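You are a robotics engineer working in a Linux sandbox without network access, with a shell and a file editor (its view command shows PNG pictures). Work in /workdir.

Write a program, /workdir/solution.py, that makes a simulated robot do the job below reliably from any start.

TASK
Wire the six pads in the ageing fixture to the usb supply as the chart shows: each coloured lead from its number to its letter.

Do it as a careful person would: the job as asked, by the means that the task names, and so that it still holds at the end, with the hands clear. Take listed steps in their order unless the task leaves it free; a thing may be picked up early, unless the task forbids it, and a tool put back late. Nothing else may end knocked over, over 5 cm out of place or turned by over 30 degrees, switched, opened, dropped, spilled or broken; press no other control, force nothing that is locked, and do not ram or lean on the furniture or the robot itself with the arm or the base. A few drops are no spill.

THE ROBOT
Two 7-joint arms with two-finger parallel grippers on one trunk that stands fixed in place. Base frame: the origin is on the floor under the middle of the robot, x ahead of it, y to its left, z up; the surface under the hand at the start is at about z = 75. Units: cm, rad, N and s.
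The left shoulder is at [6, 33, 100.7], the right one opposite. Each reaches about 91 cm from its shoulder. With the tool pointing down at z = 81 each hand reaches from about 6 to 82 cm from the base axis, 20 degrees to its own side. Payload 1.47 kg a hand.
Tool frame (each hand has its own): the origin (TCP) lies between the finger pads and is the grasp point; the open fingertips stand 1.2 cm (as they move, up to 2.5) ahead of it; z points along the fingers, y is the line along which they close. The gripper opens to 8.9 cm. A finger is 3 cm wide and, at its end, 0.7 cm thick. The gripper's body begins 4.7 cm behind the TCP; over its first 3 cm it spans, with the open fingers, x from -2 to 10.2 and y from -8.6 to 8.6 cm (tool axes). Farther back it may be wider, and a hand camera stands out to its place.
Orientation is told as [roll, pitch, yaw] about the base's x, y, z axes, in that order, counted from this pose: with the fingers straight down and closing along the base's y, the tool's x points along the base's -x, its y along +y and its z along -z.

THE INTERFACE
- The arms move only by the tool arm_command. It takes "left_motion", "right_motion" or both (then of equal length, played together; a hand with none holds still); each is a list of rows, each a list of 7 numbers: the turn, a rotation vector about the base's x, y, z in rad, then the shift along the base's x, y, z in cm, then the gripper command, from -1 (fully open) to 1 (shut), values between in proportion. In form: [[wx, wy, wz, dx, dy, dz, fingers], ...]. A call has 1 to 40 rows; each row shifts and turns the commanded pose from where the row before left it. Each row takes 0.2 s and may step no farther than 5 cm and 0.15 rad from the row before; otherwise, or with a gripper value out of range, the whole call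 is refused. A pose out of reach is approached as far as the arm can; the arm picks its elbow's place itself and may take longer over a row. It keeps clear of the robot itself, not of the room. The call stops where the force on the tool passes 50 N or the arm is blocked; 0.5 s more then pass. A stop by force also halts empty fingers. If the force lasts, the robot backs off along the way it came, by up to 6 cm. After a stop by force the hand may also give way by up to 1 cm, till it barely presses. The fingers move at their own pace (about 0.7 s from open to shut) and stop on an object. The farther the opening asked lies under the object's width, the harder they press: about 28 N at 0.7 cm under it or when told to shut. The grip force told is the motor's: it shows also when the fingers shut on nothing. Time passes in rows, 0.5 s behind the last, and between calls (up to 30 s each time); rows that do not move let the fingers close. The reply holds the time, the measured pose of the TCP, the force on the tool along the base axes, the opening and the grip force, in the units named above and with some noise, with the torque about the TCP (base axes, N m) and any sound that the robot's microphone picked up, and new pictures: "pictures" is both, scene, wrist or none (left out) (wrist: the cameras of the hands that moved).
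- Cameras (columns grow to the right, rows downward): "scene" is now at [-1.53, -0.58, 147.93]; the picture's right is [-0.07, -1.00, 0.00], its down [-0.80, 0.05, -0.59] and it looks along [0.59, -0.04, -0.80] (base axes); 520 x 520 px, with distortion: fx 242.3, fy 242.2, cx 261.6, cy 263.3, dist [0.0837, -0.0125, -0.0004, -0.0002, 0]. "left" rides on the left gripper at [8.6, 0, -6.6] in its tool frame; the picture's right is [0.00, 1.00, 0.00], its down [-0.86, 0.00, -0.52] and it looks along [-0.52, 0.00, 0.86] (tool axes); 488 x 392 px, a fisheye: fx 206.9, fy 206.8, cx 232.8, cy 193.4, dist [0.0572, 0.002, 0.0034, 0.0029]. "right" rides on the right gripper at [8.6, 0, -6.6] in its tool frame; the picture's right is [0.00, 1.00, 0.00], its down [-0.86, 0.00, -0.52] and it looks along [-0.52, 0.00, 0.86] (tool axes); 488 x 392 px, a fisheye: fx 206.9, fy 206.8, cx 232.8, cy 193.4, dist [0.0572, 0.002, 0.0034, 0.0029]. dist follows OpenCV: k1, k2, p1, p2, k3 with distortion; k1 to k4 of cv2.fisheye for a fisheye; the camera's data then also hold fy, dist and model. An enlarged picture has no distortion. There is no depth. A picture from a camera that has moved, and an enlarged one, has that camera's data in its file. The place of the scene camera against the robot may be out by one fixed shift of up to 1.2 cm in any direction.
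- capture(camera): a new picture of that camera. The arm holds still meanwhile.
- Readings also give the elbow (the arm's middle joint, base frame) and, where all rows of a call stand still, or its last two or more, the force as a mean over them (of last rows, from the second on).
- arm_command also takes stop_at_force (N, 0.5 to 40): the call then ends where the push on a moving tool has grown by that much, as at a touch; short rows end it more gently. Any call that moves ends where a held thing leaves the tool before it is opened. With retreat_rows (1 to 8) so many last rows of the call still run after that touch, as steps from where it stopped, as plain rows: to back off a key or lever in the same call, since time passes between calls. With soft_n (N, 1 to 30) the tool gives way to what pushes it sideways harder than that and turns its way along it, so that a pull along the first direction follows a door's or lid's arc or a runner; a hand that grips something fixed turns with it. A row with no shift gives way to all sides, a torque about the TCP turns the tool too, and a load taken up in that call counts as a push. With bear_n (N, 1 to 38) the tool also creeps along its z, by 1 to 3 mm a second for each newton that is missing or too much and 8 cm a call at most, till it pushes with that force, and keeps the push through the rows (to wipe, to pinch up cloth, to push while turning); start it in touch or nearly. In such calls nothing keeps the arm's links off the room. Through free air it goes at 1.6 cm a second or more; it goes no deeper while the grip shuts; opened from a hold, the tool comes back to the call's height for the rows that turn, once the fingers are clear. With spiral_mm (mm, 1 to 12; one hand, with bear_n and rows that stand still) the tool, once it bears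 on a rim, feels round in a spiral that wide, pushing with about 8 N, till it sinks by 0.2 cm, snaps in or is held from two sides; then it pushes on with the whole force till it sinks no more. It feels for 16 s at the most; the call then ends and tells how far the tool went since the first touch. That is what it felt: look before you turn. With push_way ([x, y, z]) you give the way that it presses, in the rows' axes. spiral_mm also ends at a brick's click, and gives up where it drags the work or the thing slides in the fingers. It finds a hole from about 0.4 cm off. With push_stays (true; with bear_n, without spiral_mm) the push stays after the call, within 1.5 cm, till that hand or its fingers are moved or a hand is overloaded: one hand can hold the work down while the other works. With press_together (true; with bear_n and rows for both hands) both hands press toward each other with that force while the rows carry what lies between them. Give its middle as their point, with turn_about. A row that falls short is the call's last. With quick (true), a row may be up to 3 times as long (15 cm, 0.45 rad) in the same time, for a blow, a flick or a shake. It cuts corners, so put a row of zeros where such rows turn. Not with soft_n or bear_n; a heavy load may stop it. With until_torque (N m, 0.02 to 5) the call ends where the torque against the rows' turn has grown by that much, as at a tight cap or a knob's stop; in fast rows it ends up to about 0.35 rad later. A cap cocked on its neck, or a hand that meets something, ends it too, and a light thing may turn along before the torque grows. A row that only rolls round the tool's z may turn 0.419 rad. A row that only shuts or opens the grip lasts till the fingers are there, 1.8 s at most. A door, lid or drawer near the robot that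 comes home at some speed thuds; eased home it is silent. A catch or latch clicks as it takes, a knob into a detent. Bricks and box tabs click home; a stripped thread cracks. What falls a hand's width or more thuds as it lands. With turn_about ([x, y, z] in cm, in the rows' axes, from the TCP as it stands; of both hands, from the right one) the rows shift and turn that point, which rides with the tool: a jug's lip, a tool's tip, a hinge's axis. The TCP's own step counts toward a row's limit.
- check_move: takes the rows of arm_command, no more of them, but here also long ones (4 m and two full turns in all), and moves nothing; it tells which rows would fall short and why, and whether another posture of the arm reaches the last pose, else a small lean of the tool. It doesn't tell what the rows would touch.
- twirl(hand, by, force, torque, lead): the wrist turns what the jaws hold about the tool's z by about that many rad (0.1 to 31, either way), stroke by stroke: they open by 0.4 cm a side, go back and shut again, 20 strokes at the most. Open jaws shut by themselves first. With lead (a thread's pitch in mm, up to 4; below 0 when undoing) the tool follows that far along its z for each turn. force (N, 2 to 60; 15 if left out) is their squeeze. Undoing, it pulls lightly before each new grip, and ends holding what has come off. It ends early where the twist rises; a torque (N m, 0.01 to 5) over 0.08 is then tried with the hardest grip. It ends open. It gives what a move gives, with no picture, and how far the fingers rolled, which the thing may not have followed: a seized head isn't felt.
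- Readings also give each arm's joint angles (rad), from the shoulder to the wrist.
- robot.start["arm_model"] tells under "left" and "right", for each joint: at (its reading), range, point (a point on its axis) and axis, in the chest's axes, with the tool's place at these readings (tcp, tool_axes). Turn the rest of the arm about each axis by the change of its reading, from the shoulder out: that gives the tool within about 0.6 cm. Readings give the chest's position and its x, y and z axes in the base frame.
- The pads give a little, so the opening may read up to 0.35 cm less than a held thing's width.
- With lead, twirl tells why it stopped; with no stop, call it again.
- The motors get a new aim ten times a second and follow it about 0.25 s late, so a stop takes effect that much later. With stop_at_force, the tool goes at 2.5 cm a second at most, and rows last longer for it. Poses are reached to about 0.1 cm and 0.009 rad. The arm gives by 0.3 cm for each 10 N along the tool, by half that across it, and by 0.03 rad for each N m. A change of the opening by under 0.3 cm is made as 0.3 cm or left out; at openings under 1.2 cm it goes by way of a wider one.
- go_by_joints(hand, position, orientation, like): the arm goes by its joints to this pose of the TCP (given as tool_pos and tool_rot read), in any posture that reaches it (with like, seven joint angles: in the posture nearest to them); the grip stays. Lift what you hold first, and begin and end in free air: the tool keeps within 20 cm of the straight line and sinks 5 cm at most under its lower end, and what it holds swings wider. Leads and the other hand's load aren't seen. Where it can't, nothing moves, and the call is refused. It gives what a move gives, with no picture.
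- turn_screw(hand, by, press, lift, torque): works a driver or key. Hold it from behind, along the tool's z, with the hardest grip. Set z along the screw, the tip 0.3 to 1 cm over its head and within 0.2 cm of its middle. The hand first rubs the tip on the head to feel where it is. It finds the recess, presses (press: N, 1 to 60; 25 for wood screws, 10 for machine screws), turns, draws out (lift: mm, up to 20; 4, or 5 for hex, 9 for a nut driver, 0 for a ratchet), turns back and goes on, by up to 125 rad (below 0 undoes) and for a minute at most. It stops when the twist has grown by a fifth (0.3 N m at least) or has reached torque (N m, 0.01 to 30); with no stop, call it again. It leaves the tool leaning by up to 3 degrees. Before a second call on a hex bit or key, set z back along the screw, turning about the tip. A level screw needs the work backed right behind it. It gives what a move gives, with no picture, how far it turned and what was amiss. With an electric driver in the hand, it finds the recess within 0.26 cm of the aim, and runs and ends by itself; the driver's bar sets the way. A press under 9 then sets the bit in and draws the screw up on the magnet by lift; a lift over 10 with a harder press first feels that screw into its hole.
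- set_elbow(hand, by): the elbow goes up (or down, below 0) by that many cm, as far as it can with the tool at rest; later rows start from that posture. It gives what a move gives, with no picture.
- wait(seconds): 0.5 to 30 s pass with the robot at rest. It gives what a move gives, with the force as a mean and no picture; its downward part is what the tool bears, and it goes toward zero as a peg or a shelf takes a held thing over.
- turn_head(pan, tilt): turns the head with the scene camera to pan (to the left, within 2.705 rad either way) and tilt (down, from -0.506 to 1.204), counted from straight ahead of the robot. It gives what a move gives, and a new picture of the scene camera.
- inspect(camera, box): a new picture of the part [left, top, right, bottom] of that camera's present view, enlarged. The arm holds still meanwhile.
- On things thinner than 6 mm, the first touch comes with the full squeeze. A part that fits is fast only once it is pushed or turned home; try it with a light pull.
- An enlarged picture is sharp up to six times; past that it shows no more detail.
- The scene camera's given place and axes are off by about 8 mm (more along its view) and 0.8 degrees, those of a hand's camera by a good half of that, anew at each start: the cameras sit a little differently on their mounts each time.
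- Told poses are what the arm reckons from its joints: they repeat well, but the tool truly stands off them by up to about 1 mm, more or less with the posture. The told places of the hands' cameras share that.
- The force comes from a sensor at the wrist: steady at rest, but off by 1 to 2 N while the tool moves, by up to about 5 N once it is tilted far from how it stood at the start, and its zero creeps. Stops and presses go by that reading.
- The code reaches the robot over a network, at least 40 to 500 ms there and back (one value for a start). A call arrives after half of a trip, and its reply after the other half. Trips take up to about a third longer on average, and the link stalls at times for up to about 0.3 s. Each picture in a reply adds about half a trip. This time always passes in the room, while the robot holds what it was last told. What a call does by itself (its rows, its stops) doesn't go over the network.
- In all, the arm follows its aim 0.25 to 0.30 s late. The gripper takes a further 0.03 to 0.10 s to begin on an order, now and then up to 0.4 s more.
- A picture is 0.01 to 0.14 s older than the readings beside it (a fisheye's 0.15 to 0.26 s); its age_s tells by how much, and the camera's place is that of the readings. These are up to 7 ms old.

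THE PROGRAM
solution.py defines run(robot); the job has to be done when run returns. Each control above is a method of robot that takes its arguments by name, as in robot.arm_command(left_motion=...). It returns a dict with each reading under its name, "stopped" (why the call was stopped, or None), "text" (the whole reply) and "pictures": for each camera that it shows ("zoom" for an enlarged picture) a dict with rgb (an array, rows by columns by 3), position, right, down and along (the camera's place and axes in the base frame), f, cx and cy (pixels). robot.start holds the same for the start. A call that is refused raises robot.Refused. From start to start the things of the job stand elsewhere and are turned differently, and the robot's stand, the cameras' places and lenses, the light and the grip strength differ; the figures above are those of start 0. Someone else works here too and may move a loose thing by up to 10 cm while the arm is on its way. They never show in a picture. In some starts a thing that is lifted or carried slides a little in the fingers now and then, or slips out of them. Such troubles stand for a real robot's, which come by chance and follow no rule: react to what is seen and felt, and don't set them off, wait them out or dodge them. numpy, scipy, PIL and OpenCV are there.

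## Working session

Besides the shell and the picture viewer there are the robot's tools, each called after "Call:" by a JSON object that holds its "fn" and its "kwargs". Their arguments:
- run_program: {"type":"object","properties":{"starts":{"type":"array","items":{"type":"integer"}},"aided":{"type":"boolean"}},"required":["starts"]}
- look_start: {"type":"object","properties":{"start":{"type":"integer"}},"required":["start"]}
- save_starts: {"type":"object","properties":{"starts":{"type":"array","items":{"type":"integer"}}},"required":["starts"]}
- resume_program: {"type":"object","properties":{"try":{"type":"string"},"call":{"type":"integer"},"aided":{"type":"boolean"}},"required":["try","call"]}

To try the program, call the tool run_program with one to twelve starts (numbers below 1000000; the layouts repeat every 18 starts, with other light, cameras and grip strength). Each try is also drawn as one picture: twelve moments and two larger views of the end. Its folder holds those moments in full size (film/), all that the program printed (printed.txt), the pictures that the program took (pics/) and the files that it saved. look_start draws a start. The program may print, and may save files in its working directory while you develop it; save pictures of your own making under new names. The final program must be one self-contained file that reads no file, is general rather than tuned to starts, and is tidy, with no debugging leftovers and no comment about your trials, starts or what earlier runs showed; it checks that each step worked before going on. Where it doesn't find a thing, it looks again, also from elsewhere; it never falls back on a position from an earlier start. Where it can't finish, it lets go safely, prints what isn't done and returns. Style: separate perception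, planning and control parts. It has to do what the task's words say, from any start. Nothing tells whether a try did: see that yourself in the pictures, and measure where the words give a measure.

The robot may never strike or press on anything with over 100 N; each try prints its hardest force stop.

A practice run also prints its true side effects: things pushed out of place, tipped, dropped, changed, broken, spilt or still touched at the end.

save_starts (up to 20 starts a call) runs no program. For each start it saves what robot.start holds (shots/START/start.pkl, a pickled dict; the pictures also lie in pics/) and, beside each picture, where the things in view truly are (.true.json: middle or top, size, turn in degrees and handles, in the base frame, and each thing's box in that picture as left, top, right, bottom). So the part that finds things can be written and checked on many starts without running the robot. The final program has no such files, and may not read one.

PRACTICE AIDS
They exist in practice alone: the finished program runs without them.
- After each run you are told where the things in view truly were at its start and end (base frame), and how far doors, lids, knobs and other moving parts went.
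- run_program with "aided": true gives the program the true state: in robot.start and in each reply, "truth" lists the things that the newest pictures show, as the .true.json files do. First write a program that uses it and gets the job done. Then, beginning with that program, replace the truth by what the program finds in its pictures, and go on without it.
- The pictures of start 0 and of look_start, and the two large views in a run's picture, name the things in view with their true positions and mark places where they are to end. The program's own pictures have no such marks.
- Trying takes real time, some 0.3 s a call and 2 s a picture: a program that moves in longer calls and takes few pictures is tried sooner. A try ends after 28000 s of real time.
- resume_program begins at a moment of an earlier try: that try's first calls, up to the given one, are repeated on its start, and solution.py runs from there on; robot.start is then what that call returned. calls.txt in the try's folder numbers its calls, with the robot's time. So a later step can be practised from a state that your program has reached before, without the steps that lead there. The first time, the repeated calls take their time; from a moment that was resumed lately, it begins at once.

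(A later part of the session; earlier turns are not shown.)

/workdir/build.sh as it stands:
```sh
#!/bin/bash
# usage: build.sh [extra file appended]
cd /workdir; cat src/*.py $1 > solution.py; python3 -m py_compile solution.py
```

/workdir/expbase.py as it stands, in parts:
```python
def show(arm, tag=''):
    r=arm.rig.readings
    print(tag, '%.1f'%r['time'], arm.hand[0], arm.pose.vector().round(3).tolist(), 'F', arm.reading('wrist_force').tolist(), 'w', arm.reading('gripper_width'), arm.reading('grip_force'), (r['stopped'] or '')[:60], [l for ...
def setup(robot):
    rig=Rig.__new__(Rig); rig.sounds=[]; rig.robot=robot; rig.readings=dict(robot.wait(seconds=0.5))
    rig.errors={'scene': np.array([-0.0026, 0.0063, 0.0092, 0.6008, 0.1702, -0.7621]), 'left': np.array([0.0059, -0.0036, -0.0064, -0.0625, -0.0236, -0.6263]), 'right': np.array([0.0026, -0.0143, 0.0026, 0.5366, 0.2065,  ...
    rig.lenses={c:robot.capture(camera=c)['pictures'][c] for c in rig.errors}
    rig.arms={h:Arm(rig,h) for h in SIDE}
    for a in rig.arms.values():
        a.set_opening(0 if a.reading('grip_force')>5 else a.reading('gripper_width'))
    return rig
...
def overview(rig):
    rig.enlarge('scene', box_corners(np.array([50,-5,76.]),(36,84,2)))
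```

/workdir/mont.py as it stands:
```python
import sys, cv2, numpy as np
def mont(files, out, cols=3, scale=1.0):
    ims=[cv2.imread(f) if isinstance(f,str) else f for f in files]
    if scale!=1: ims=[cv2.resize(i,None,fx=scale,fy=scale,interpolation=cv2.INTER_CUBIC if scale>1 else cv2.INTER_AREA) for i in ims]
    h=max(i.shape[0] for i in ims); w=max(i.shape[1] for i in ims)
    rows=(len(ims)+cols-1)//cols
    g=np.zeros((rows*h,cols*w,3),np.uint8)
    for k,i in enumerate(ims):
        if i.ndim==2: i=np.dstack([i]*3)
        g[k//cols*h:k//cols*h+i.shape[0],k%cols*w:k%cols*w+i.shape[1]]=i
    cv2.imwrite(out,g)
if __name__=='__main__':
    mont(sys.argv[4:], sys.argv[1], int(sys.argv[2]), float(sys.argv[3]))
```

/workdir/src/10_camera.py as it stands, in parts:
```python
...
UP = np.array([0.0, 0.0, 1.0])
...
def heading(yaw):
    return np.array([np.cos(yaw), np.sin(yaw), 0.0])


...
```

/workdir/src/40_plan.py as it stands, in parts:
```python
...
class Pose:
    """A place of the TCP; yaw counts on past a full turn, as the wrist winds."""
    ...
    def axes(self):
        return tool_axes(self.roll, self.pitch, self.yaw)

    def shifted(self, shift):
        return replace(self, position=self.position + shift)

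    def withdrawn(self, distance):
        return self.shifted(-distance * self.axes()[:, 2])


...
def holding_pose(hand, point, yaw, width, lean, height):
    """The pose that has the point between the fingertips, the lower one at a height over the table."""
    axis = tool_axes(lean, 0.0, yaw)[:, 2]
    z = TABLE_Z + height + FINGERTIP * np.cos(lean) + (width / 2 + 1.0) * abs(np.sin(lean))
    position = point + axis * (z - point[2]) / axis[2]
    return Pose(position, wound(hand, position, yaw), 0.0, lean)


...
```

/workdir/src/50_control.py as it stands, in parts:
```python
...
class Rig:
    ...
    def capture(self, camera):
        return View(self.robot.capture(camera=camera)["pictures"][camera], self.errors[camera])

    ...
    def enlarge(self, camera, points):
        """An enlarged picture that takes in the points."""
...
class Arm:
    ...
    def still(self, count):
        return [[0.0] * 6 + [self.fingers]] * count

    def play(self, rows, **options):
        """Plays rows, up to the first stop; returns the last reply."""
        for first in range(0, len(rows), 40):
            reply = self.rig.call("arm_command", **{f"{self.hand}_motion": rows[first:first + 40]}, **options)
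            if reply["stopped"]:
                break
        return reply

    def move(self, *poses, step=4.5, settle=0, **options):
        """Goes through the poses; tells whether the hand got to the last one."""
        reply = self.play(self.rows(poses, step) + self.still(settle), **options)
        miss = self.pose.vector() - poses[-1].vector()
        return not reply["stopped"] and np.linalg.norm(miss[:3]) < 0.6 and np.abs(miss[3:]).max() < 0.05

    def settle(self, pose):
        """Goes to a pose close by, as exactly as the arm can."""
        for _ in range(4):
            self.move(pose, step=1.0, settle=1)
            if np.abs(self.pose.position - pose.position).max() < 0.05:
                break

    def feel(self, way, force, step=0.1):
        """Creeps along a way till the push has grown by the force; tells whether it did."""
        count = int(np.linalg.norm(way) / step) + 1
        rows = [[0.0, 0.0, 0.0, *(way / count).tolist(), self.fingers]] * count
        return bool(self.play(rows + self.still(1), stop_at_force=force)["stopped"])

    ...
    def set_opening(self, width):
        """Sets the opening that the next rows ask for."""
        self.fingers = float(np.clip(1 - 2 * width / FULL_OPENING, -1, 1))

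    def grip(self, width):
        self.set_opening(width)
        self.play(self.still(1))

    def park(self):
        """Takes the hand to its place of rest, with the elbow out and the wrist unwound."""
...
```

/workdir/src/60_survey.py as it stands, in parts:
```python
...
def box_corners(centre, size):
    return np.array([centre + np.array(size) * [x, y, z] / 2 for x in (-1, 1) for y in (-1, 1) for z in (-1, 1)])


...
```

Call:
{"fn": "resume_program", "kwargs": {"try": "009_start0", "call": 32}}

```text
start 0: the program ran to its end; ended at 235 s after 93 calls; force stops 0; side effects: bi red lead small is still touched; picture: runs/015_start0/film.png
truly, at the start (base frame, cm): red test lead middle [50.3, 7.9, 75.2]; wide red plug middle [52.2, -7.4, 75.4], turned -168.0 degrees; small red plug middle [56.3, -6.5, 75.4], turned -168.0 degrees; yellow test lead middle [35.0, -20.1, 75.2]; wide yellow plug middle [37.8, -4.8, 75.4], turned -18.0 degrees; small yellow plug middle [41.8, -6.1, 75.4], turned -18.0 degrees; blue test lead middle [57.2, -34.3, 75.2]; wide blue plug middle [54.6, -19.9, 75.4], turned 18.0 degrees; small blue plug middle [58.6, -18.6, 75.4], turned 18.0 degrees; white test lead middle [53.9, 22.0, 75.2]; wide white plug middle [54.0, 6.5, 75.4], turned -172.0 degrees; small white plug middle [58.2, 7.1, 75.4], turned -172.0 degrees; black test lead middle [37.7, 21.1, 75.2]; wide black plug middle [39.7, 5.7, 75.4], turned -165.0 degrees; small black plug middle [43.8, 6.8, 75.4], turned -165.0 degrees; orange test lead middle [40.1, -28.9, 75.2]
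truly, at the end (base frame, cm): red test lead middle [52.1, -1.5, 76.1]; wide red plug middle [51.8, -8.3, 75.4], turned -131.0 degrees; small red plug middle [62.1, -15.7, 79.2], turned -90.0 degrees; yellow test lead middle [35.0, -20.1, 75.2]; wide yellow plug middle [37.8, -4.8, 75.4], turned -18.0 degrees; small yellow plug middle [41.8, -6.1, 75.4], turned -18.0 degrees; blue test lead middle [57.2, -34.3, 75.2]; wide blue plug middle [54.6, -19.9, 75.4], turned 18.0 degrees; small blue plug middle [58.6, -18.6, 75.4], turned 18.0 degrees; white test lead middle [53.9, 22.0, 75.2]; wide white plug middle [54.1, 6.5, 75.4], turned -172.0 degrees; small white plug middle [58.2, 7.1, 75.4], turned -172.0 degrees; black test lead middle [37.7, 21.1, 75.2]; wide black plug middle [39.7, 5.7, 75.4], turned -165.0 degrees; small black plug middle [43.8, 6.8, 75.4], turned -165.0 degrees; orange test lead middle [40.1, -28.9, 75.2]
-1.57 0 77.75 True gap 6.07 z 77.75 [-0.8 -0.2  0.2] [ 0.01 -0.05 -0.01]
-1.57 0 78.2 True gap 6.06 z 78.27 [-1.4 -0.3  1. ] [-0.02 -0.1  -0.02]
-1.57 0.09 77.8 True gap 5.68 z 77.75 [-0.7  0.  -0.5] [ 0.   -0.01  0.  ]
-1.57 0.17 77.9 True gap 4.66 z 78.02 [ 0.4 -0.3 -0.1] [0.03 0.05 0.  ]
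-1.57 0.25 78.0 True gap 3.61 z 78.11 [-1.4 -0.7  0.9] [ 0.06 -0.12 -0.02]
-1.57 0.35 78.1 True gap 2.75 z 78.20 [-0.8 -0.5  0.5] [ 0.04 -0.08  0.01]
-1.0 0 77.75 True gap 5.38 z 77.79 [-0.2 -0.2  0.2] [0.01 0.01 0.  ]
-2.1 0 77.75 True gap 5.49 z 77.72 [ 0.1 -0.4  0.3] [ 0.04  0.04 -0.01]
-3.14 0 77.75 True gap 5.40 z 77.75 [0.4 0.  0.4] [-0.02  0.07 -0.01]
table 0 77.56 1.96
table 0.17 77.76 1.96
table 0.3 77.87 1.96
down 190.8 r [56.11, -5.84, 77.63, -0.003, -0.002, -1.363] F [0.2, -0.1, 0.3] w 1.96 0.0  []
grip 192.6 r [56.09, -5.84, 77.66, 0.005, -0.003, -1.363] F [0.1, -0.1, 0.1] w 1.27 29.0  []
1 0.0 [-0.06  0.01  1.01] [ 0.   0.1 -0.1] False
1 0.2 [ 0.07 -0.    0.96] [-2.2 -0.1 -0.3] False
1 0.4 [0.07 0.02 0.92] [-7.2 -0.7  2.3] False
1 0.6 [0.08 0.03 0.89] [-11.2  -1.4   2.8] False
1 0.8 [0.09 0.04 0.86] [-15.5  -1.6   4.2] False
[-0.2   0.04  1.07] [0.1 0.  0. ]
0.05 0.0 [-0.07 -0.05 -0.02] [-0.4  0.  -1.9] False
0.05 0.2 [ 0.08 -0.05 -0.01] [-2.9  0.1 -1.8] False
0.05 0.4 [ 0.14 -0.06 -0.07] [-6.2 -0.6 -0.8] False
0.05 0.6 [ 0.19 -0.02 -0.03] [-8.7 -0.9  0.4] False
0.05 0.8 [ 0.3   0.02 -0.04] [-10.   -0.6   1. ] False
0.05 1.0 [ 0.38  0.06 -0.04] [-13.2  -1.6   2.4] False
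0.05 1.2 [ 0.73  0.07 -0.05] [-10.7  -0.7   1.1] True
[ 0.73  0.07 -0.04] [-2.6  1.  -2.4]
```

```bash
cd /workdir; head -14 runs/015_start0/printed.txt | cut -c1-150
```

```text
-1.57 0 77.75 True gap 6.07 z 77.75 [-0.8 -0.2  0.2] [ 0.01 -0.05 -0.01]
-1.57 0 78.2 True gap 6.06 z 78.27 [-1.4 -0.3  1. ] [-0.02 -0.1  -0.02]
-1.57 0.09 77.8 True gap 5.68 z 77.75 [-0.7  0.  -0.5] [ 0.   -0.01  0.  ]
-1.57 0.17 77.9 True gap 4.66 z 78.02 [ 0.4 -0.3 -0.1] [0.03 0.05 0.  ]
-1.57 0.25 78.0 True gap 3.61 z 78.11 [-1.4 -0.7  0.9] [ 0.06 -0.12 -0.02]
-1.57 0.35 78.1 True gap 2.75 z 78.20 [-0.8 -0.5  0.5] [ 0.04 -0.08  0.01]
-1.0 0 77.75 True gap 5.38 z 77.79 [-0.2 -0.2  0.2] [0.01 0.01 0.  ]
-2.1 0 77.75 True gap 5.49 z 77.72 [ 0.1 -0.4  0.3] [ 0.04  0.04 -0.01]
-3.14 0 77.75 True gap 5.40 z 77.75 [0.4 0.  0.4] [-0.02  0.07 -0.01]
table 0 77.56 1.96
table 0.17 77.76 1.96
table 0.3 77.87 1.96
down 190.8 r [56.11, -5.84, 77.63, -0.003, -0.002, -1.363] F [0.2, -0.1, 0.3] w 1.96 0.0  []
grip 192.6 r [56.09, -5.84, 77.66, 0.005, -0.003, -1.363] F [0.1, -0.1, 0.1] w 1.27 29.0  []
```

```bash
cd /workdir
cat > exp7.py <<'EOF'
def tr(rig,name):
    t=[t for t in rig.robot.capture(camera='scene')['truth'] if t['name']==name]
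    if not t: return None
    t=t[0]; print('   ',{k:v for k,v in t.items() if k not in('box','size')}); return np.array(t['centre']),np.radians(t['yaw']+90)
def lgrip(arm,c,yaw,w,lean,op):
    pose=holding_pose(arm.hand,c-0.65*heading(yaw)+0.1*UP,yaw,w,lean,0)
    arm.set_opening(op); arm.move(pose.withdrawn(8),pose.withdrawn(2)); arm.settle(pose.withdrawn(0.8))
    arm.feel(1.3*pose.axes()[:,2],2.0); show(arm,'down %s'%lean); arm.grip(0); show(arm,'  grip')
    return pose
def run(robot):
    rig=setup(robot); L,R=rig.arms['left'],rig.arms['right']
    for name,arm,lean in (('small black plug',R,0.25),('small red plug',R,0.33),('small white plug',R,0.2)):
        c,yaw=tr(rig,name) if name=='small black plug' else {'small red plug':(np.array([56.3,-6.5,75.4]),np.radians(-78)),'small white plug':(np.array([58.2,7.1,75.4]),np.radians(-82))}[name]
        pose=lgrip(arm,c,yaw,1.3,lean,1.85)
        arm.move(pose.withdrawn(3)); show(arm,'  up'); rig.enlarge(arm.hand, box_corners(arm.pose.withdrawn(-2).position,(5,5,3)))
        arm.move(pose.withdrawn(0.1),step=1); arm.grip(2.1); arm.move(pose.withdrawn(8))
    # press and drag
    R.set_opening(0); p=Pose(np.array([58.6,-18.6,78.8]),0)
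    R.move(p.shifted(6*UP),p,step=3); R.feel(-1.2*UP,2.0); show(R,'press')
    R.play([[0,0,0,0,0,-0.1,1]]+R.still(1)); show(R)
    R.play([[0,0,0,-0.15,0.45,0,1]]*12); show(R)
    R.play([[0,0,0,-0.4,0,0,1]]*8); show(R); R.move(R.pose.shifted(6*UP)); R.park(); tr(rig,'small blue plug')
    # flip the wide yellow one
    c,yaw=np.array([37.8,-4.8,75.4]),np.radians(72)
    for roll,up in ((1.2,3.6),(0.75,0.6)):
        pose=lgrip(L,c,yaw,1.6,0,2.5)
        L.move(pose.shifted(5*UP)); q=replace(pose,roll=-roll); q=q.shifted(2.2*(pose.axes()[:,2]-q.axes()[:,2])+up*UP)
        L.move(q.shifted(3*UP)); L.move(q,step=0.5,stop_at_force=4); show(L,'rolled'); L.grip(2.6); L.move(q.withdrawn(3).shifted(4*UP)); L.move(pose.shifted(8*UP)); L.park()
        c,yaw=tr(rig,'wide yellow plug')
    overview(rig)
EOF
cat expbase.py exp7.py > /tmp/e.py && ./build.sh /tmp/e.py
```

```text
(no output)
```

Call:
{"fn": "resume_program", "kwargs": {"try": "009_start0", "call": 32, "aided": true}}

```text
start 0: the program ran to its end; ended at 201 s after 74 calls; force stops 0; side effects: none; picture: runs/016_start0/film.png
truly, at the start (base frame, cm): red test lead middle [50.3, 7.9, 75.2]; wide red plug middle [52.2, -7.4, 75.4], turned -168.0 degrees; small red plug middle [56.3, -6.5, 75.4], turned -168.0 degrees; yellow test lead middle [35.0, -20.1, 75.2]; wide yellow plug middle [37.8, -4.8, 75.4], turned -18.0 degrees; small yellow plug middle [41.8, -6.1, 75.4], turned -18.0 degrees; blue test lead middle [57.2, -34.3, 75.2]; wide blue plug middle [54.6, -19.9, 75.4], turned 18.0 degrees; small blue plug middle [58.6, -18.6, 75.4], turned 18.0 degrees; white test lead middle [53.9, 22.0, 75.2]; wide white plug middle [54.0, 6.5, 75.4], turned -172.0 degrees;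 small white plug middle [58.2, 7.1, 75.4], turned -172.0 degrees; black test lead middle [37.7, 21.1, 75.2]; wide black plug middle [39.7, 5.7, 75.4], turned -165.0 degrees; small black plug middle [43.8, 6.8, 75.4], turned -165.0 degrees; orange test lead middle [40.1, -28.9, 75.2]
truly, at the end (base frame, cm): red test lead middle [50.4, 7.9, 75.2]; wide red plug middle [52.2, -7.4, 75.4], turned -168.0 degrees; small red plug middle [56.7, -6.4, 75.4], turned -168.0 degrees; yellow test lead middle [34.6, -19.7, 75.1]; wide yellow plug middle [39.1, -5.0, 75.4], turned -26.0 degrees; small yellow plug middle [41.8, -6.1, 75.4], turned -18.0 degrees; blue test lead middle [57.2, -34.2, 75.2]; wide blue plug middle [54.6, -19.9, 75.4], turned 18.0 degrees; small blue plug middle [58.6, -18.5, 75.4], turned 19.0 degrees; white test lead middle [53.9, 22.0, 75.2]; wide white plug middle [54.1, 6.5, 75.4], turned -172.0 degrees; small white plug middle [58.2, 7.1, 75.4], turned -172.0 degrees; black test lead middle [37.7, 21.0, 75.2]; wide black plug middle [39.7, 5.7, 75.4], turned -165.0 degrees; small black plug middle [43.8, 6.7, 75.4], turned -164.0 degrees; orange test lead middle [40.1, -28.9, 75.2]
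down 0.25 74.9 r [43.09, 7.35, 77.83, 0.251, 0.0, -1.305] F [-0.2, -0.4, 0.2] w 1.88 0.0 stopped in row 11 (right hand): the force on the tool change []
  grip 76.8 r [43.09, 7.35, 77.83, 0.251, 0.0, -1.305] F [0.0, -0.1, -0.3] w 1.37 28.7  []
  up 78.1 r [42.31, 7.05, 80.76, 0.25, -0.002, -1.314] F [-0.1, -0.3, -0.6] w 1.37 27.9  []
down 0.33 90.5 r [55.38, -5.97, 77.88, 0.33, -0.002, -1.367] F [0.2, -0.2, -0.3] w 1.84 0.1 stopped in row 11 (right hand): the force on the tool change []
  grip 92.2 r [55.38, -5.92, 78.12, 0.332, -0.002, -1.365] F [-1.6, -0.3, 4.3] w 0.0 19.7  []
  up 93.5 r [54.37, -6.3, 80.61, 0.326, 0.005, -1.358] F [0.0, -0.2, -0.4] w 0.0 19.4  []
down 0.2 110.3 r [57.73, 7.71, 77.77, 0.197, 0.0, -1.431] F [0.5, -0.3, -0.2] w 1.81 0.0 stopped in row 11 (right hand): the force on the tool change []
  grip 111.7 r [57.72, 7.71, 77.77, 0.197, 0.0, -1.431] F [0.2, 0.0, -0.2] w 1.37 28.2  []
  up 113.7 r [56.97, 7.53, 80.57, 0.204, 0.005, -1.431] F [0.5, -0.3, -0.1] w 1.37 28.2  []
press 126.4 r [58.58, -18.51, 78.26, -0.004, 0.0, 0.0] F [0.3, -0.2, 0.0] w 0.0 19.7 stopped in row 7 (right hand): the force on the tool changed []
 127.7 r [58.58, -18.5, 78.26, -0.004, 0.0, 0.0] F [-0.2, -0.5, 2.6] w 0.0 22.0  []
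 131.2 r [56.78, -13.14, 78.09, -0.004, 0.0, 0.0] F [0.4, -0.1, 0.1] w 0.0 20.3  []
 133.7 r [53.54, -13.13, 78.2, -0.004, -0.002, 0.0] F [0.2, 0.0, 0.0] w 0.0 20.4  []
    {'name': 'small blue plug', 'centre': [58.6, -18.5, 75.4], 'yaw': 19.0, 'tilt': 90, 'foot_top_z': [75.0, 75.8]}
down 0 152.4 l [37.58, -5.4, 77.52, -0.006, -0.002, 1.257] F [0.2, 0.1, 0.3] w 2.49 0.0 stopped in row 10 (left hand): the force on the tool changed []
  grip 153.8 l [37.57, -5.39, 77.53, -0.006, -0.002, 1.257] F [0.2, 0.2, 0.3] w 1.63 28.0  []
rolled 160.4 l [35.54, -4.86, 79.66, -1.197, -0.002, 1.255] F [0.3, -0.8, -0.6] w 1.63 27.9  []
    {'name': 'wide yellow plug', 'centre': [38.6, -4.8, 75.4], 'yaw': -23.0, 'tilt': 90, 'foot_top_z': [75.0, 75.9]}
down 0 180.8 l [38.35, -5.42, 77.51, 0.002, -0.002, 1.171] F [0.2, 0.2, 0.0] w 2.64 0.1 stopped in row 11 (left hand): the force on the tool changed []
  grip 183.2 l [38.35, -5.43, 77.52, 0.0, -0.002, 1.171] F [1.7, 0.3, 1.9] w 1.63 27.7  []
rolled 189.5 l [37.0, -4.86, 77.77, -0.752, 0.0, 1.168] F [0.3, -0.3, 1.4] w 1.63 28.0 stopped in row 7 (left hand): the force on the tool changed  []
    {'name': 'wide yellow plug', 'centre': [39.1, -5.0, 75.4], 'yaw': -26.0, 'tilt': 90, 'foot_top_z': [75.0, 75.9]}
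```

```bash
cd /workdir
rm -f view/a.png; python3 mont.py view/a.png 3 0.8 $(ls runs/016_start0/pics/*zoom.png | tail -4 | head -3)
```

```text
(no output)
```

View /workdir/view/a.png

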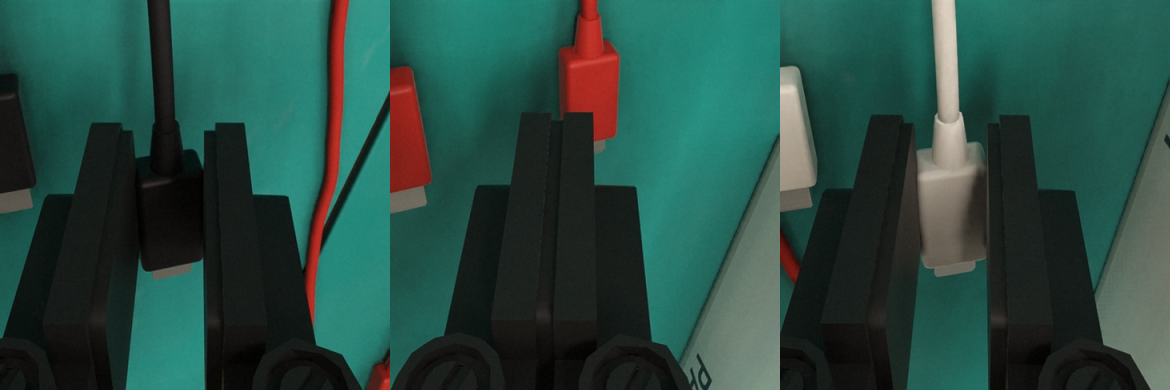

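```bash
cd /workdir && wc -l src/*.py && cat build.sh dbg.py && cat src/10_camera.py src/20_bench.py
```

```text
  137 src/10_camera.py
  202 src/20_bench.py
   38 src/25_calib.py
  192 src/30_plugs.py
  177 src/40_plan.py
  136 src/50_control.py
   70 src/60_survey.py
  172 src/70_job.py
 1124 total
#!/bin/bash
# usage: build.sh [extra file appended]
cd /workdir; cat src/*.py $1 > solution.py; python3 -m py_compile solution.py
_LOG=[]
def log(*a):
    _LOG.append(' '.join(str(x) for x in a)); open('log.txt','w').write('\n'.join(_LOG)+'\n')
def describe(g):
    if isinstance(g,Plug): return '%s %s (%.1f %.1f) %.0fdeg s%.2f'%(g.kind.name,g.colour,*g.centre[:2],np.degrees(g.yaw),g.score/g.kind.length/g.kind.width)
    return describe(g.plug)+' | %s %s w%.1f off%.1f z%.2f yaw%.0f lean%.2f esc%.1f cost%.1f'%(g.hand[0],'direct' if g.direct else 'MOVE',g.width,(g.pose.position-g.plug.centre)@heading(g.plug.yaw),g.pose.position[2]-75-FINGERTIP,np.degrees(g.pose.yaw),g.pose.roll,np.linalg.norm(g.escape),g.cost)
def show(arm, tag=''):
    r=arm.rig.readings
    log(tag, '%.0fs'%r['time'], arm.pose.vector().round(2).tolist(), 'F', arm.reading('wrist_force').tolist(), 'w', arm.opening, arm.reading('grip_force'), (r['stopped'] or '')[:90])
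def finish(job):
    print('seated',len(job.seated),'actions',sum(not l.startswith(' ') and '|' in l for l in _LOG),'probes',sum(l.startswith('  probe') for l in _LOG),'sounds',job.rig.sounds)
"""Wires six pads to a USB supply as the chart on the bench shows.

Perception finds the socket rows, the chart and the plugs in the pictures.
Planning picks the next plug, the hand and the grip.  Control moves the arms.
Units: cm, rad, N; everything is in the robot's base frame unless noted.
"""
import re
from dataclasses import dataclass, replace
from itertools import combinations, product

import cv2
import numpy as np
from scipy import ndimage
from scipy.optimize import least_squares, linear_sum_assignment, minimize
from scipy.spatial.transform import Rotation

# =============================================================================
# Sizes of the parts and of the robot
# =============================================================================

TABLE_Z = 75.0
SOCKET_HEIGHT = 4.2       # middle of a socket over the table
SOCKET_PITCH = 4.5
LABEL_HEIGHT = 1.9        # middle of a label over its socket
BOX_WIDTH, BOX_DEPTH, BOX_HEIGHT = 28.0, 11.0, 7.4
CORD = 0.36               # thickness of a lead
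COLOURS = ("red", "orange", "yellow", "blue", "white", "black")

FINGERTIP = 2.53          # ahead of the TCP at small openings
FINGER_WIDTH, FINGER_THICKNESS = 3.0, 0.7
FULL_OPENING = 8.9
CAMERA_MOUNT = np.array([8.6, 0.0, -6.6])
SIDE = {"left": 1, "right": -1}
UP = np.array([0.0, 0.0, 1.0])


@dataclass(frozen=True)
class Kind:
    """Shape of a plug: its body, the metal tip ahead of it, the sleeve behind it."""
    name: str
    length: float
    width: float
    height: float
    tip_length: float
    tip_width: float
    tip_height: float
    sleeve: float = 0.8


WIDE = Kind("wide", 2.8, 1.6, 0.9, 1.05, 1.2, 0.45)
SMALL = Kind("small", 2.5, 1.3, 0.8, 0.7, 0.84, 0.26)


# =============================================================================
# Geometry
# =============================================================================

def heading(yaw):
    return np.array([np.cos(yaw), np.sin(yaw), 0.0])


def across(yaw):
    """The level unit vector to the left of a heading."""
    return np.array([-np.sin(yaw), np.cos(yaw), 0.0])


def wrap(angle):
    return (angle + np.pi) % (2 * np.pi) - np.pi


def tool_axes(roll=0.0, pitch=0.0, yaw=0.0):
    """The tool's axes (columns) for an orientation as the robot tells it."""
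    return Rotation.from_euler("xyz", [roll, pitch, yaw]).as_matrix() @ np.diag([-1.0, 1.0, -1.0])


class View:
    """A picture and its camera; error is the camera's (turn, shift) off its told pose."""

    def __init__(self, picture, error=np.zeros(6)):
        self.picture = picture
        self.rgb = picture["rgb"]
        u, _, vt = np.linalg.svd(np.array([picture[k] for k in ("right", "down", "along")], float))
        told = u @ vt
        self.axes = Rotation.from_rotvec(error[:3]).as_matrix().T @ told
        self.position = np.asarray(picture["position"], float) + error[3:] @ told
        self.focal = np.array([picture["f"], picture.get("fy", picture["f"])], float)
        self.centre = np.array([picture["cx"], picture["cy"]], float)
        self.model = picture.get("model")
        self.dist = np.asarray(picture.get("dist", ()), float)

    def _stretch(self, r2):
        """The lens's radial stretch."""
        k = self.dist if self.model == "fisheye" else self.dist[[0, 1, 4]]
        return 1 + sum(c * r2 ** (i + 1) for i, c in enumerate(k))

    def project(self, points):
        c = (np.asarray(points, float) - self.position) @ self.axes.T
        if self.model == "fisheye":
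            r = np.hypot(c[..., :1], c[..., 1:2]) + 1e-12
            xy = c[..., :2] / r * np.arctan2(r, c[..., 2:])
        else:
            xy = c[..., :2] / np.maximum(c[..., 2:], 1e-3)
        if self.model:
            xy = xy * self._stretch(np.minimum((xy ** 2).sum(-1, keepdims=True), 3.0))
        return xy * self.focal + self.centre

    def rays(self, pixels):
        seen = xy = (np.asarray(pixels, float) - self.centre) / self.focal
        for _ in range(15 if self.model else 0):
            xy = seen / self._stretch((xy ** 2).sum(-1, keepdims=True))
        r = np.hypot(xy[..., :1], xy[..., 1:]) + 1e-12
        angle = r if self.model == "fisheye" else np.arctan(r)
        return np.concatenate([xy / r * np.sin(angle), np.cos(angle)], -1) @ self.axes

    def on_plane(self, pixels, point, normal=UP):
        rays = self.rays(pixels)
        return self.position + rays * ((point - self.position) @ normal / (rays @ normal))[..., None]

    def shows(self, points, margin=2):
        pixels = self.project(points)
        size = np.array(self.rgb.shape[1::-1])
        return ((pixels >= margin) & (pixels <= size - 1 - margin)).all(-1)

    def sample(self, points, image=None):
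        """The picture (or an image laid out like it) at a 2-D array of points."""
        pixels = self.project(points).astype(np.float32)
        return cv2.remap(self.rgb if image is None else image, pixels[..., 0], pixels[..., 1],
                         cv2.INTER_LINEAR, borderMode=cv2.BORDER_REPLICATE)


def patch(centre, right, down, width, height, step):
    """A grid of points on a plane, laid out like a picture."""
    u = np.arange(-width / 2 + step / 2, width / 2, step)
    v = np.arange(-height / 2 + step / 2, height / 2, step)
    return centre + u[None, :, None] * right + v[:, None, None] * down


# =============================================================================
# Perception: the socket rows and the chart
# =============================================================================

@dataclass
class Panel:
    """A row of six sockets; yaw is the way in which a plug goes in."""
    centre: np.ndarray
    yaw: float

    def sockets(self):
        return self.centre + np.outer(2.5 - np.arange(6), across(self.yaw)) * SOCKET_PITCH

    def distance(self, points):
        """Level distance of points from the box."""
        d = np.asarray(points) - self.centre
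        ahead = np.abs(d @ heading(self.yaw) - BOX_DEPTH / 2) - BOX_DEPTH / 2
        aside = np.abs(d @ across(self.yaw)) - BOX_WIDTH / 2
        return np.hypot(np.maximum(ahead, 0), np.maximum(aside, 0))


def grey(rgb):
    return rgb.astype(np.float32).mean(-1)


def ink(rgb, size):
    """How much darker than its ground each pixel is (0 to 1), for marks under size pixels."""
    level = cv2.GaussianBlur(grey(rgb), (0, 0), 0.5)
    ground = cv2.morphologyEx(cv2.GaussianBlur(level, (0, 0), 1.0), cv2.MORPH_CLOSE,
                              np.ones((size, size), np.uint8))
    return np.clip(1 - level / (ground + 1), 0, 1)


def blobs(mask, least):
    """The pixels (column, row) of each connected part of a mask."""
    labels, _ = ndimage.label(mask, np.ones((3, 3)))
    found = []
    for i, where in enumerate(ndimage.find_objects(labels), 1):
        rows, columns = np.nonzero(labels[where] == i)
        if len(rows) >= least:
            found.append(np.column_stack([columns + where[1].start, rows + where[0].start]))
    return found


def find_panels(view):
    """The rows of six dark slots in a picture of the head camera, the widest slots first."""
    level = (TABLE_Z + SOCKET_HEIGHT) * UP
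    size = int(view.focal[0] / 60) | 1
    darkness = ink(view.rgb, size)
    marks, widths = [], []
    for pixels in blobs(darkness > 0.25, 3):
        middle = view.on_plane(pixels.mean(0), level)
        ahead = (middle - view.position) * [1, 1, 0]
        if middle[0] < 0 or np.linalg.norm(ahead) > 130:
            continue
        on_face = view.on_plane(pixels, middle, np.array([1.0, 0.0, 0.0]))
        width, height = on_face[:, 1:].std(0) * 12 ** 0.5
        if 0.6 < width < 2.0 and height < min(0.75 * width, 1.1):
            marks.append(middle)
            widths.append(width)
    marks, widths, rows = np.array(marks), np.array(widths), []
    for a, b in combinations(range(len(marks)), 2):
        span = (marks[a] - marks[b]) * np.sign(marks[a][1] - marks[b][1])
        yaw = np.arctan2(-span[0], span[1])
        if abs(np.linalg.norm(span) - 5 * SOCKET_PITCH) > 1.0 or abs(yaw) > 0.8:
            continue
        expected = np.linspace(marks[a], marks[b], 6)
        gaps = np.linalg.norm(expected[:, None] - marks, axis=-1)
        if gaps.min(1).max() < 0.35:
            members = gaps.argmin(1)
            rows.append((widths[members].mean(), Panel(marks[members].mean(0), yaw)))
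    return [panel for _, panel in sorted(rows, key=lambda row: -row[0])]


def find_slots(view, panel, reach):
    """The pixels of the middles of the panel's slots, by socket, sought within reach (cm)."""
    step, found = 0.04, {}
    for index, socket in enumerate(panel.sockets()):
        points = patch(socket, -across(panel.yaw), -UP, 3.0 + 2 * reach, 1.6 + 2 * reach, step)
        sight = socket - view.position
        if not view.shows(socket, 8) or sight @ heading(panel.yaw) < 0.3 * np.linalg.norm(sight):
            continue
        level = cv2.GaussianBlur(grey(view.sample(points)), (0, 0), 1.0)
        ground = cv2.morphologyEx(level, cv2.MORPH_CLOSE, np.ones((31, 31), np.uint8))
        darkness = 1 - level / (ground + 1)
        nearest = reach
        for cells in blobs(darkness > 0.4, 60):
            width, height = cells.std(0) * step * 12 ** 0.5
            filled = len(cells) * step ** 2 / (width * height + 1e-6)
            if not (0.75 < width < 1.6 and 0.2 < height < 0.8 and filled > 0.9):
                continue
            near = np.zeros(level.shape, np.uint8)
            near[cells[:, 1], cells[:, 0]] = 1
            weight = np.clip(darkness - 0.25, 0, 0.3) * cv2.dilate(near, np.ones((5, 5), np.uint8))
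            middle = (points * weight[..., None]).sum((0, 1)) / weight.sum()
            if np.linalg.norm(middle - socket) < nearest:
                nearest, found[index] = np.linalg.norm(middle - socket), view.project(middle)
    return found


def glyph(darkness):
    """A printed sign, centred and scaled to a standard size, as a unit vector."""
    moments = cv2.moments(darkness)
    x, y = moments["m10"] / moments["m00"], moments["m01"] / moments["m00"]
    sx, sy = np.sqrt(np.array([moments["mu20"], moments["mu02"]]) / moments["m00"]) / 7
    shape = cv2.warpAffine(darkness, np.array([[sx, 0, x - 16 * sx], [0, sy, y - 16 * sy]]), (33, 33),
                           flags=cv2.INTER_LINEAR | cv2.WARP_INVERSE_MAP)
    shape = cv2.GaussianBlur(shape, (0, 0), 1.5)
    shape -= shape.mean()
    return shape.ravel() / np.linalg.norm(shape)


def read_labels(view, panel):
    """The signs printed over the panel's sockets."""
    signs = []
    for socket in panel.sockets():
        points = patch(socket + LABEL_HEIGHT * UP, -across(panel.yaw), -UP, 2.8, 2.4, 0.04)
        level = grey(view.sample(points))
        darkness = 1 - level / np.percentile(level, 70)
        signs.append(glyph(np.clip(darkness / darkness.max() - 0.25, 0, 1).astype(np.float32)))
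    return np.array(signs)


def name_colour(rgb, paper):
    """The name of a printed colour, seen beside white paper."""
    colour = np.float32(rgb / paper)
    hue, saturation, value = cv2.cvtColor(colour[None, None], cv2.COLOR_RGB2HSV)[0, 0]
    if value < 0.4:
        return "black"
    if saturation < 0.3:
        return "white"
    hues = {"red": 0, "orange": 22, "yellow": 48, "blue": 220}
    return min(hues, key=lambda name: abs(wrap(np.radians(hue - hues[name]))))


def find_bars(rgb):
    """The left and right ends of the chart's strongly coloured bars, from the top."""
    hue, saturation, value = cv2.split(cv2.cvtColor(rgb, cv2.COLOR_RGB2HSV))
    coloured = np.uint8((saturation > 120) & (value > 50) & ((hue < 35) | (hue > 100)))
    bars = []
    for pixels in blobs(cv2.morphologyEx(coloured, cv2.MORPH_CLOSE, np.ones((1, 15), np.uint8)), 60):
        middle = pixels.mean(0)
        axis = np.linalg.svd(pixels - middle, full_matrices=False)[2][0]
        axis = axis * np.sign(axis[0])
        along, aside = (pixels - middle) @ axis, (pixels - middle) @ [-axis[1], axis[0]]
        length, thickness = np.ptp(along), np.ptp(aside) + 1
        if 5 < length / thickness < 16 and axis[0] > 0.85 and len(pixels) > 0.5 * length * thickness:
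            bars.append((middle + along.min() * axis, middle + along.max() * axis))
    bars, stack = np.array(bars).reshape(-1, 2, 2), np.zeros((0, 2, 2))
    for bar in bars:
        span = bar[1] - bar[0]
        offsets = (bars - bar) @ np.array([span, [-span[1], span[0]]]).T / (span @ span)
        alike = bars[(np.abs(offsets) < [0.2, 0.9]).all((1, 2))]
        if len(alike) > len(stack):
            stack = alike[np.argsort(alike[:, 0, 1])]
    return stack if len(stack) >= 3 else None


def read_chart(rgb):
    """Each colour's pair of signs (left, right of its bar), or None if the chart isn't clear."""
    bars = find_bars(rgb)
    if bars is None:
        return None
    unit, margin = 300, 150
    drop = unit * np.linalg.norm(bars[-1].mean(0) - bars[0].mean(0)) / np.linalg.norm(bars[:, 1] - bars[:, 0], axis=1).mean()
    top = unit - drop / 2
    corners = np.float32([[margin, top], [margin + unit, top], [margin, top + drop], [margin + unit, top + drop]])
    sheet = cv2.warpPerspective(rgb, cv2.getPerspectiveTransform(np.float32(bars[[0, -1]].reshape(4, 2)), corners),
                                (2 * unit, 2 * unit))
    darkness = ink(sheet, 31)
    columns = []
    for low, high in ((margin - 110, margin - 10), (margin + unit + 10, margin + unit + 110)):
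        signs = []
        for pixels in blobs(darkness > 0.35, 60):
            (left, upper), (right, lower) = pixels.min(0), pixels.max(0)
            if low < left and right < high and 26 < lower - upper < 60 and right - left > 10:
                cut = darkness[max(upper - 2, 0):lower + 3, left - 2:right + 3]
                signs.append(((upper + lower) // 2, glyph(np.clip(cut / cut.max() - 0.25, 0, 1))))
        columns.append([s for s in signs if sum(abs(s[0] - other[0]) < 15 for other in signs) == 1])
    chart = {}
    for row, number in columns[0]:
        for other_row, letter in columns[1]:
            if abs(row - other_row) < 10:
                line = sheet[row - 4:row + 5].astype(np.float32)
                paper = np.median(line[:, margin - 22:margin - 10], (0, 1))
                colour = name_colour(np.median(line[:, margin + 12:margin + 50], (0, 1)), paper)
                if colour in chart:
                    return None
                chart[colour] = (number, letter)
    return chart if len(chart) == 6 else None


def match_signs(signs, labels):
    """For each of the chart's signs the socket that bears it, or None if that is in doubt."""
    likeness = np.array(signs) @ labels.T
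    _, order = linear_sum_assignment(-likeness)
    matched = likeness[:, order]
    own = np.diag(matched)
    lead = own[:, None] + own[None, :] - matched - matched.T + np.eye(len(own))
    return order if own.min() > 0.6 and lead.min() > 0.05 else None
```

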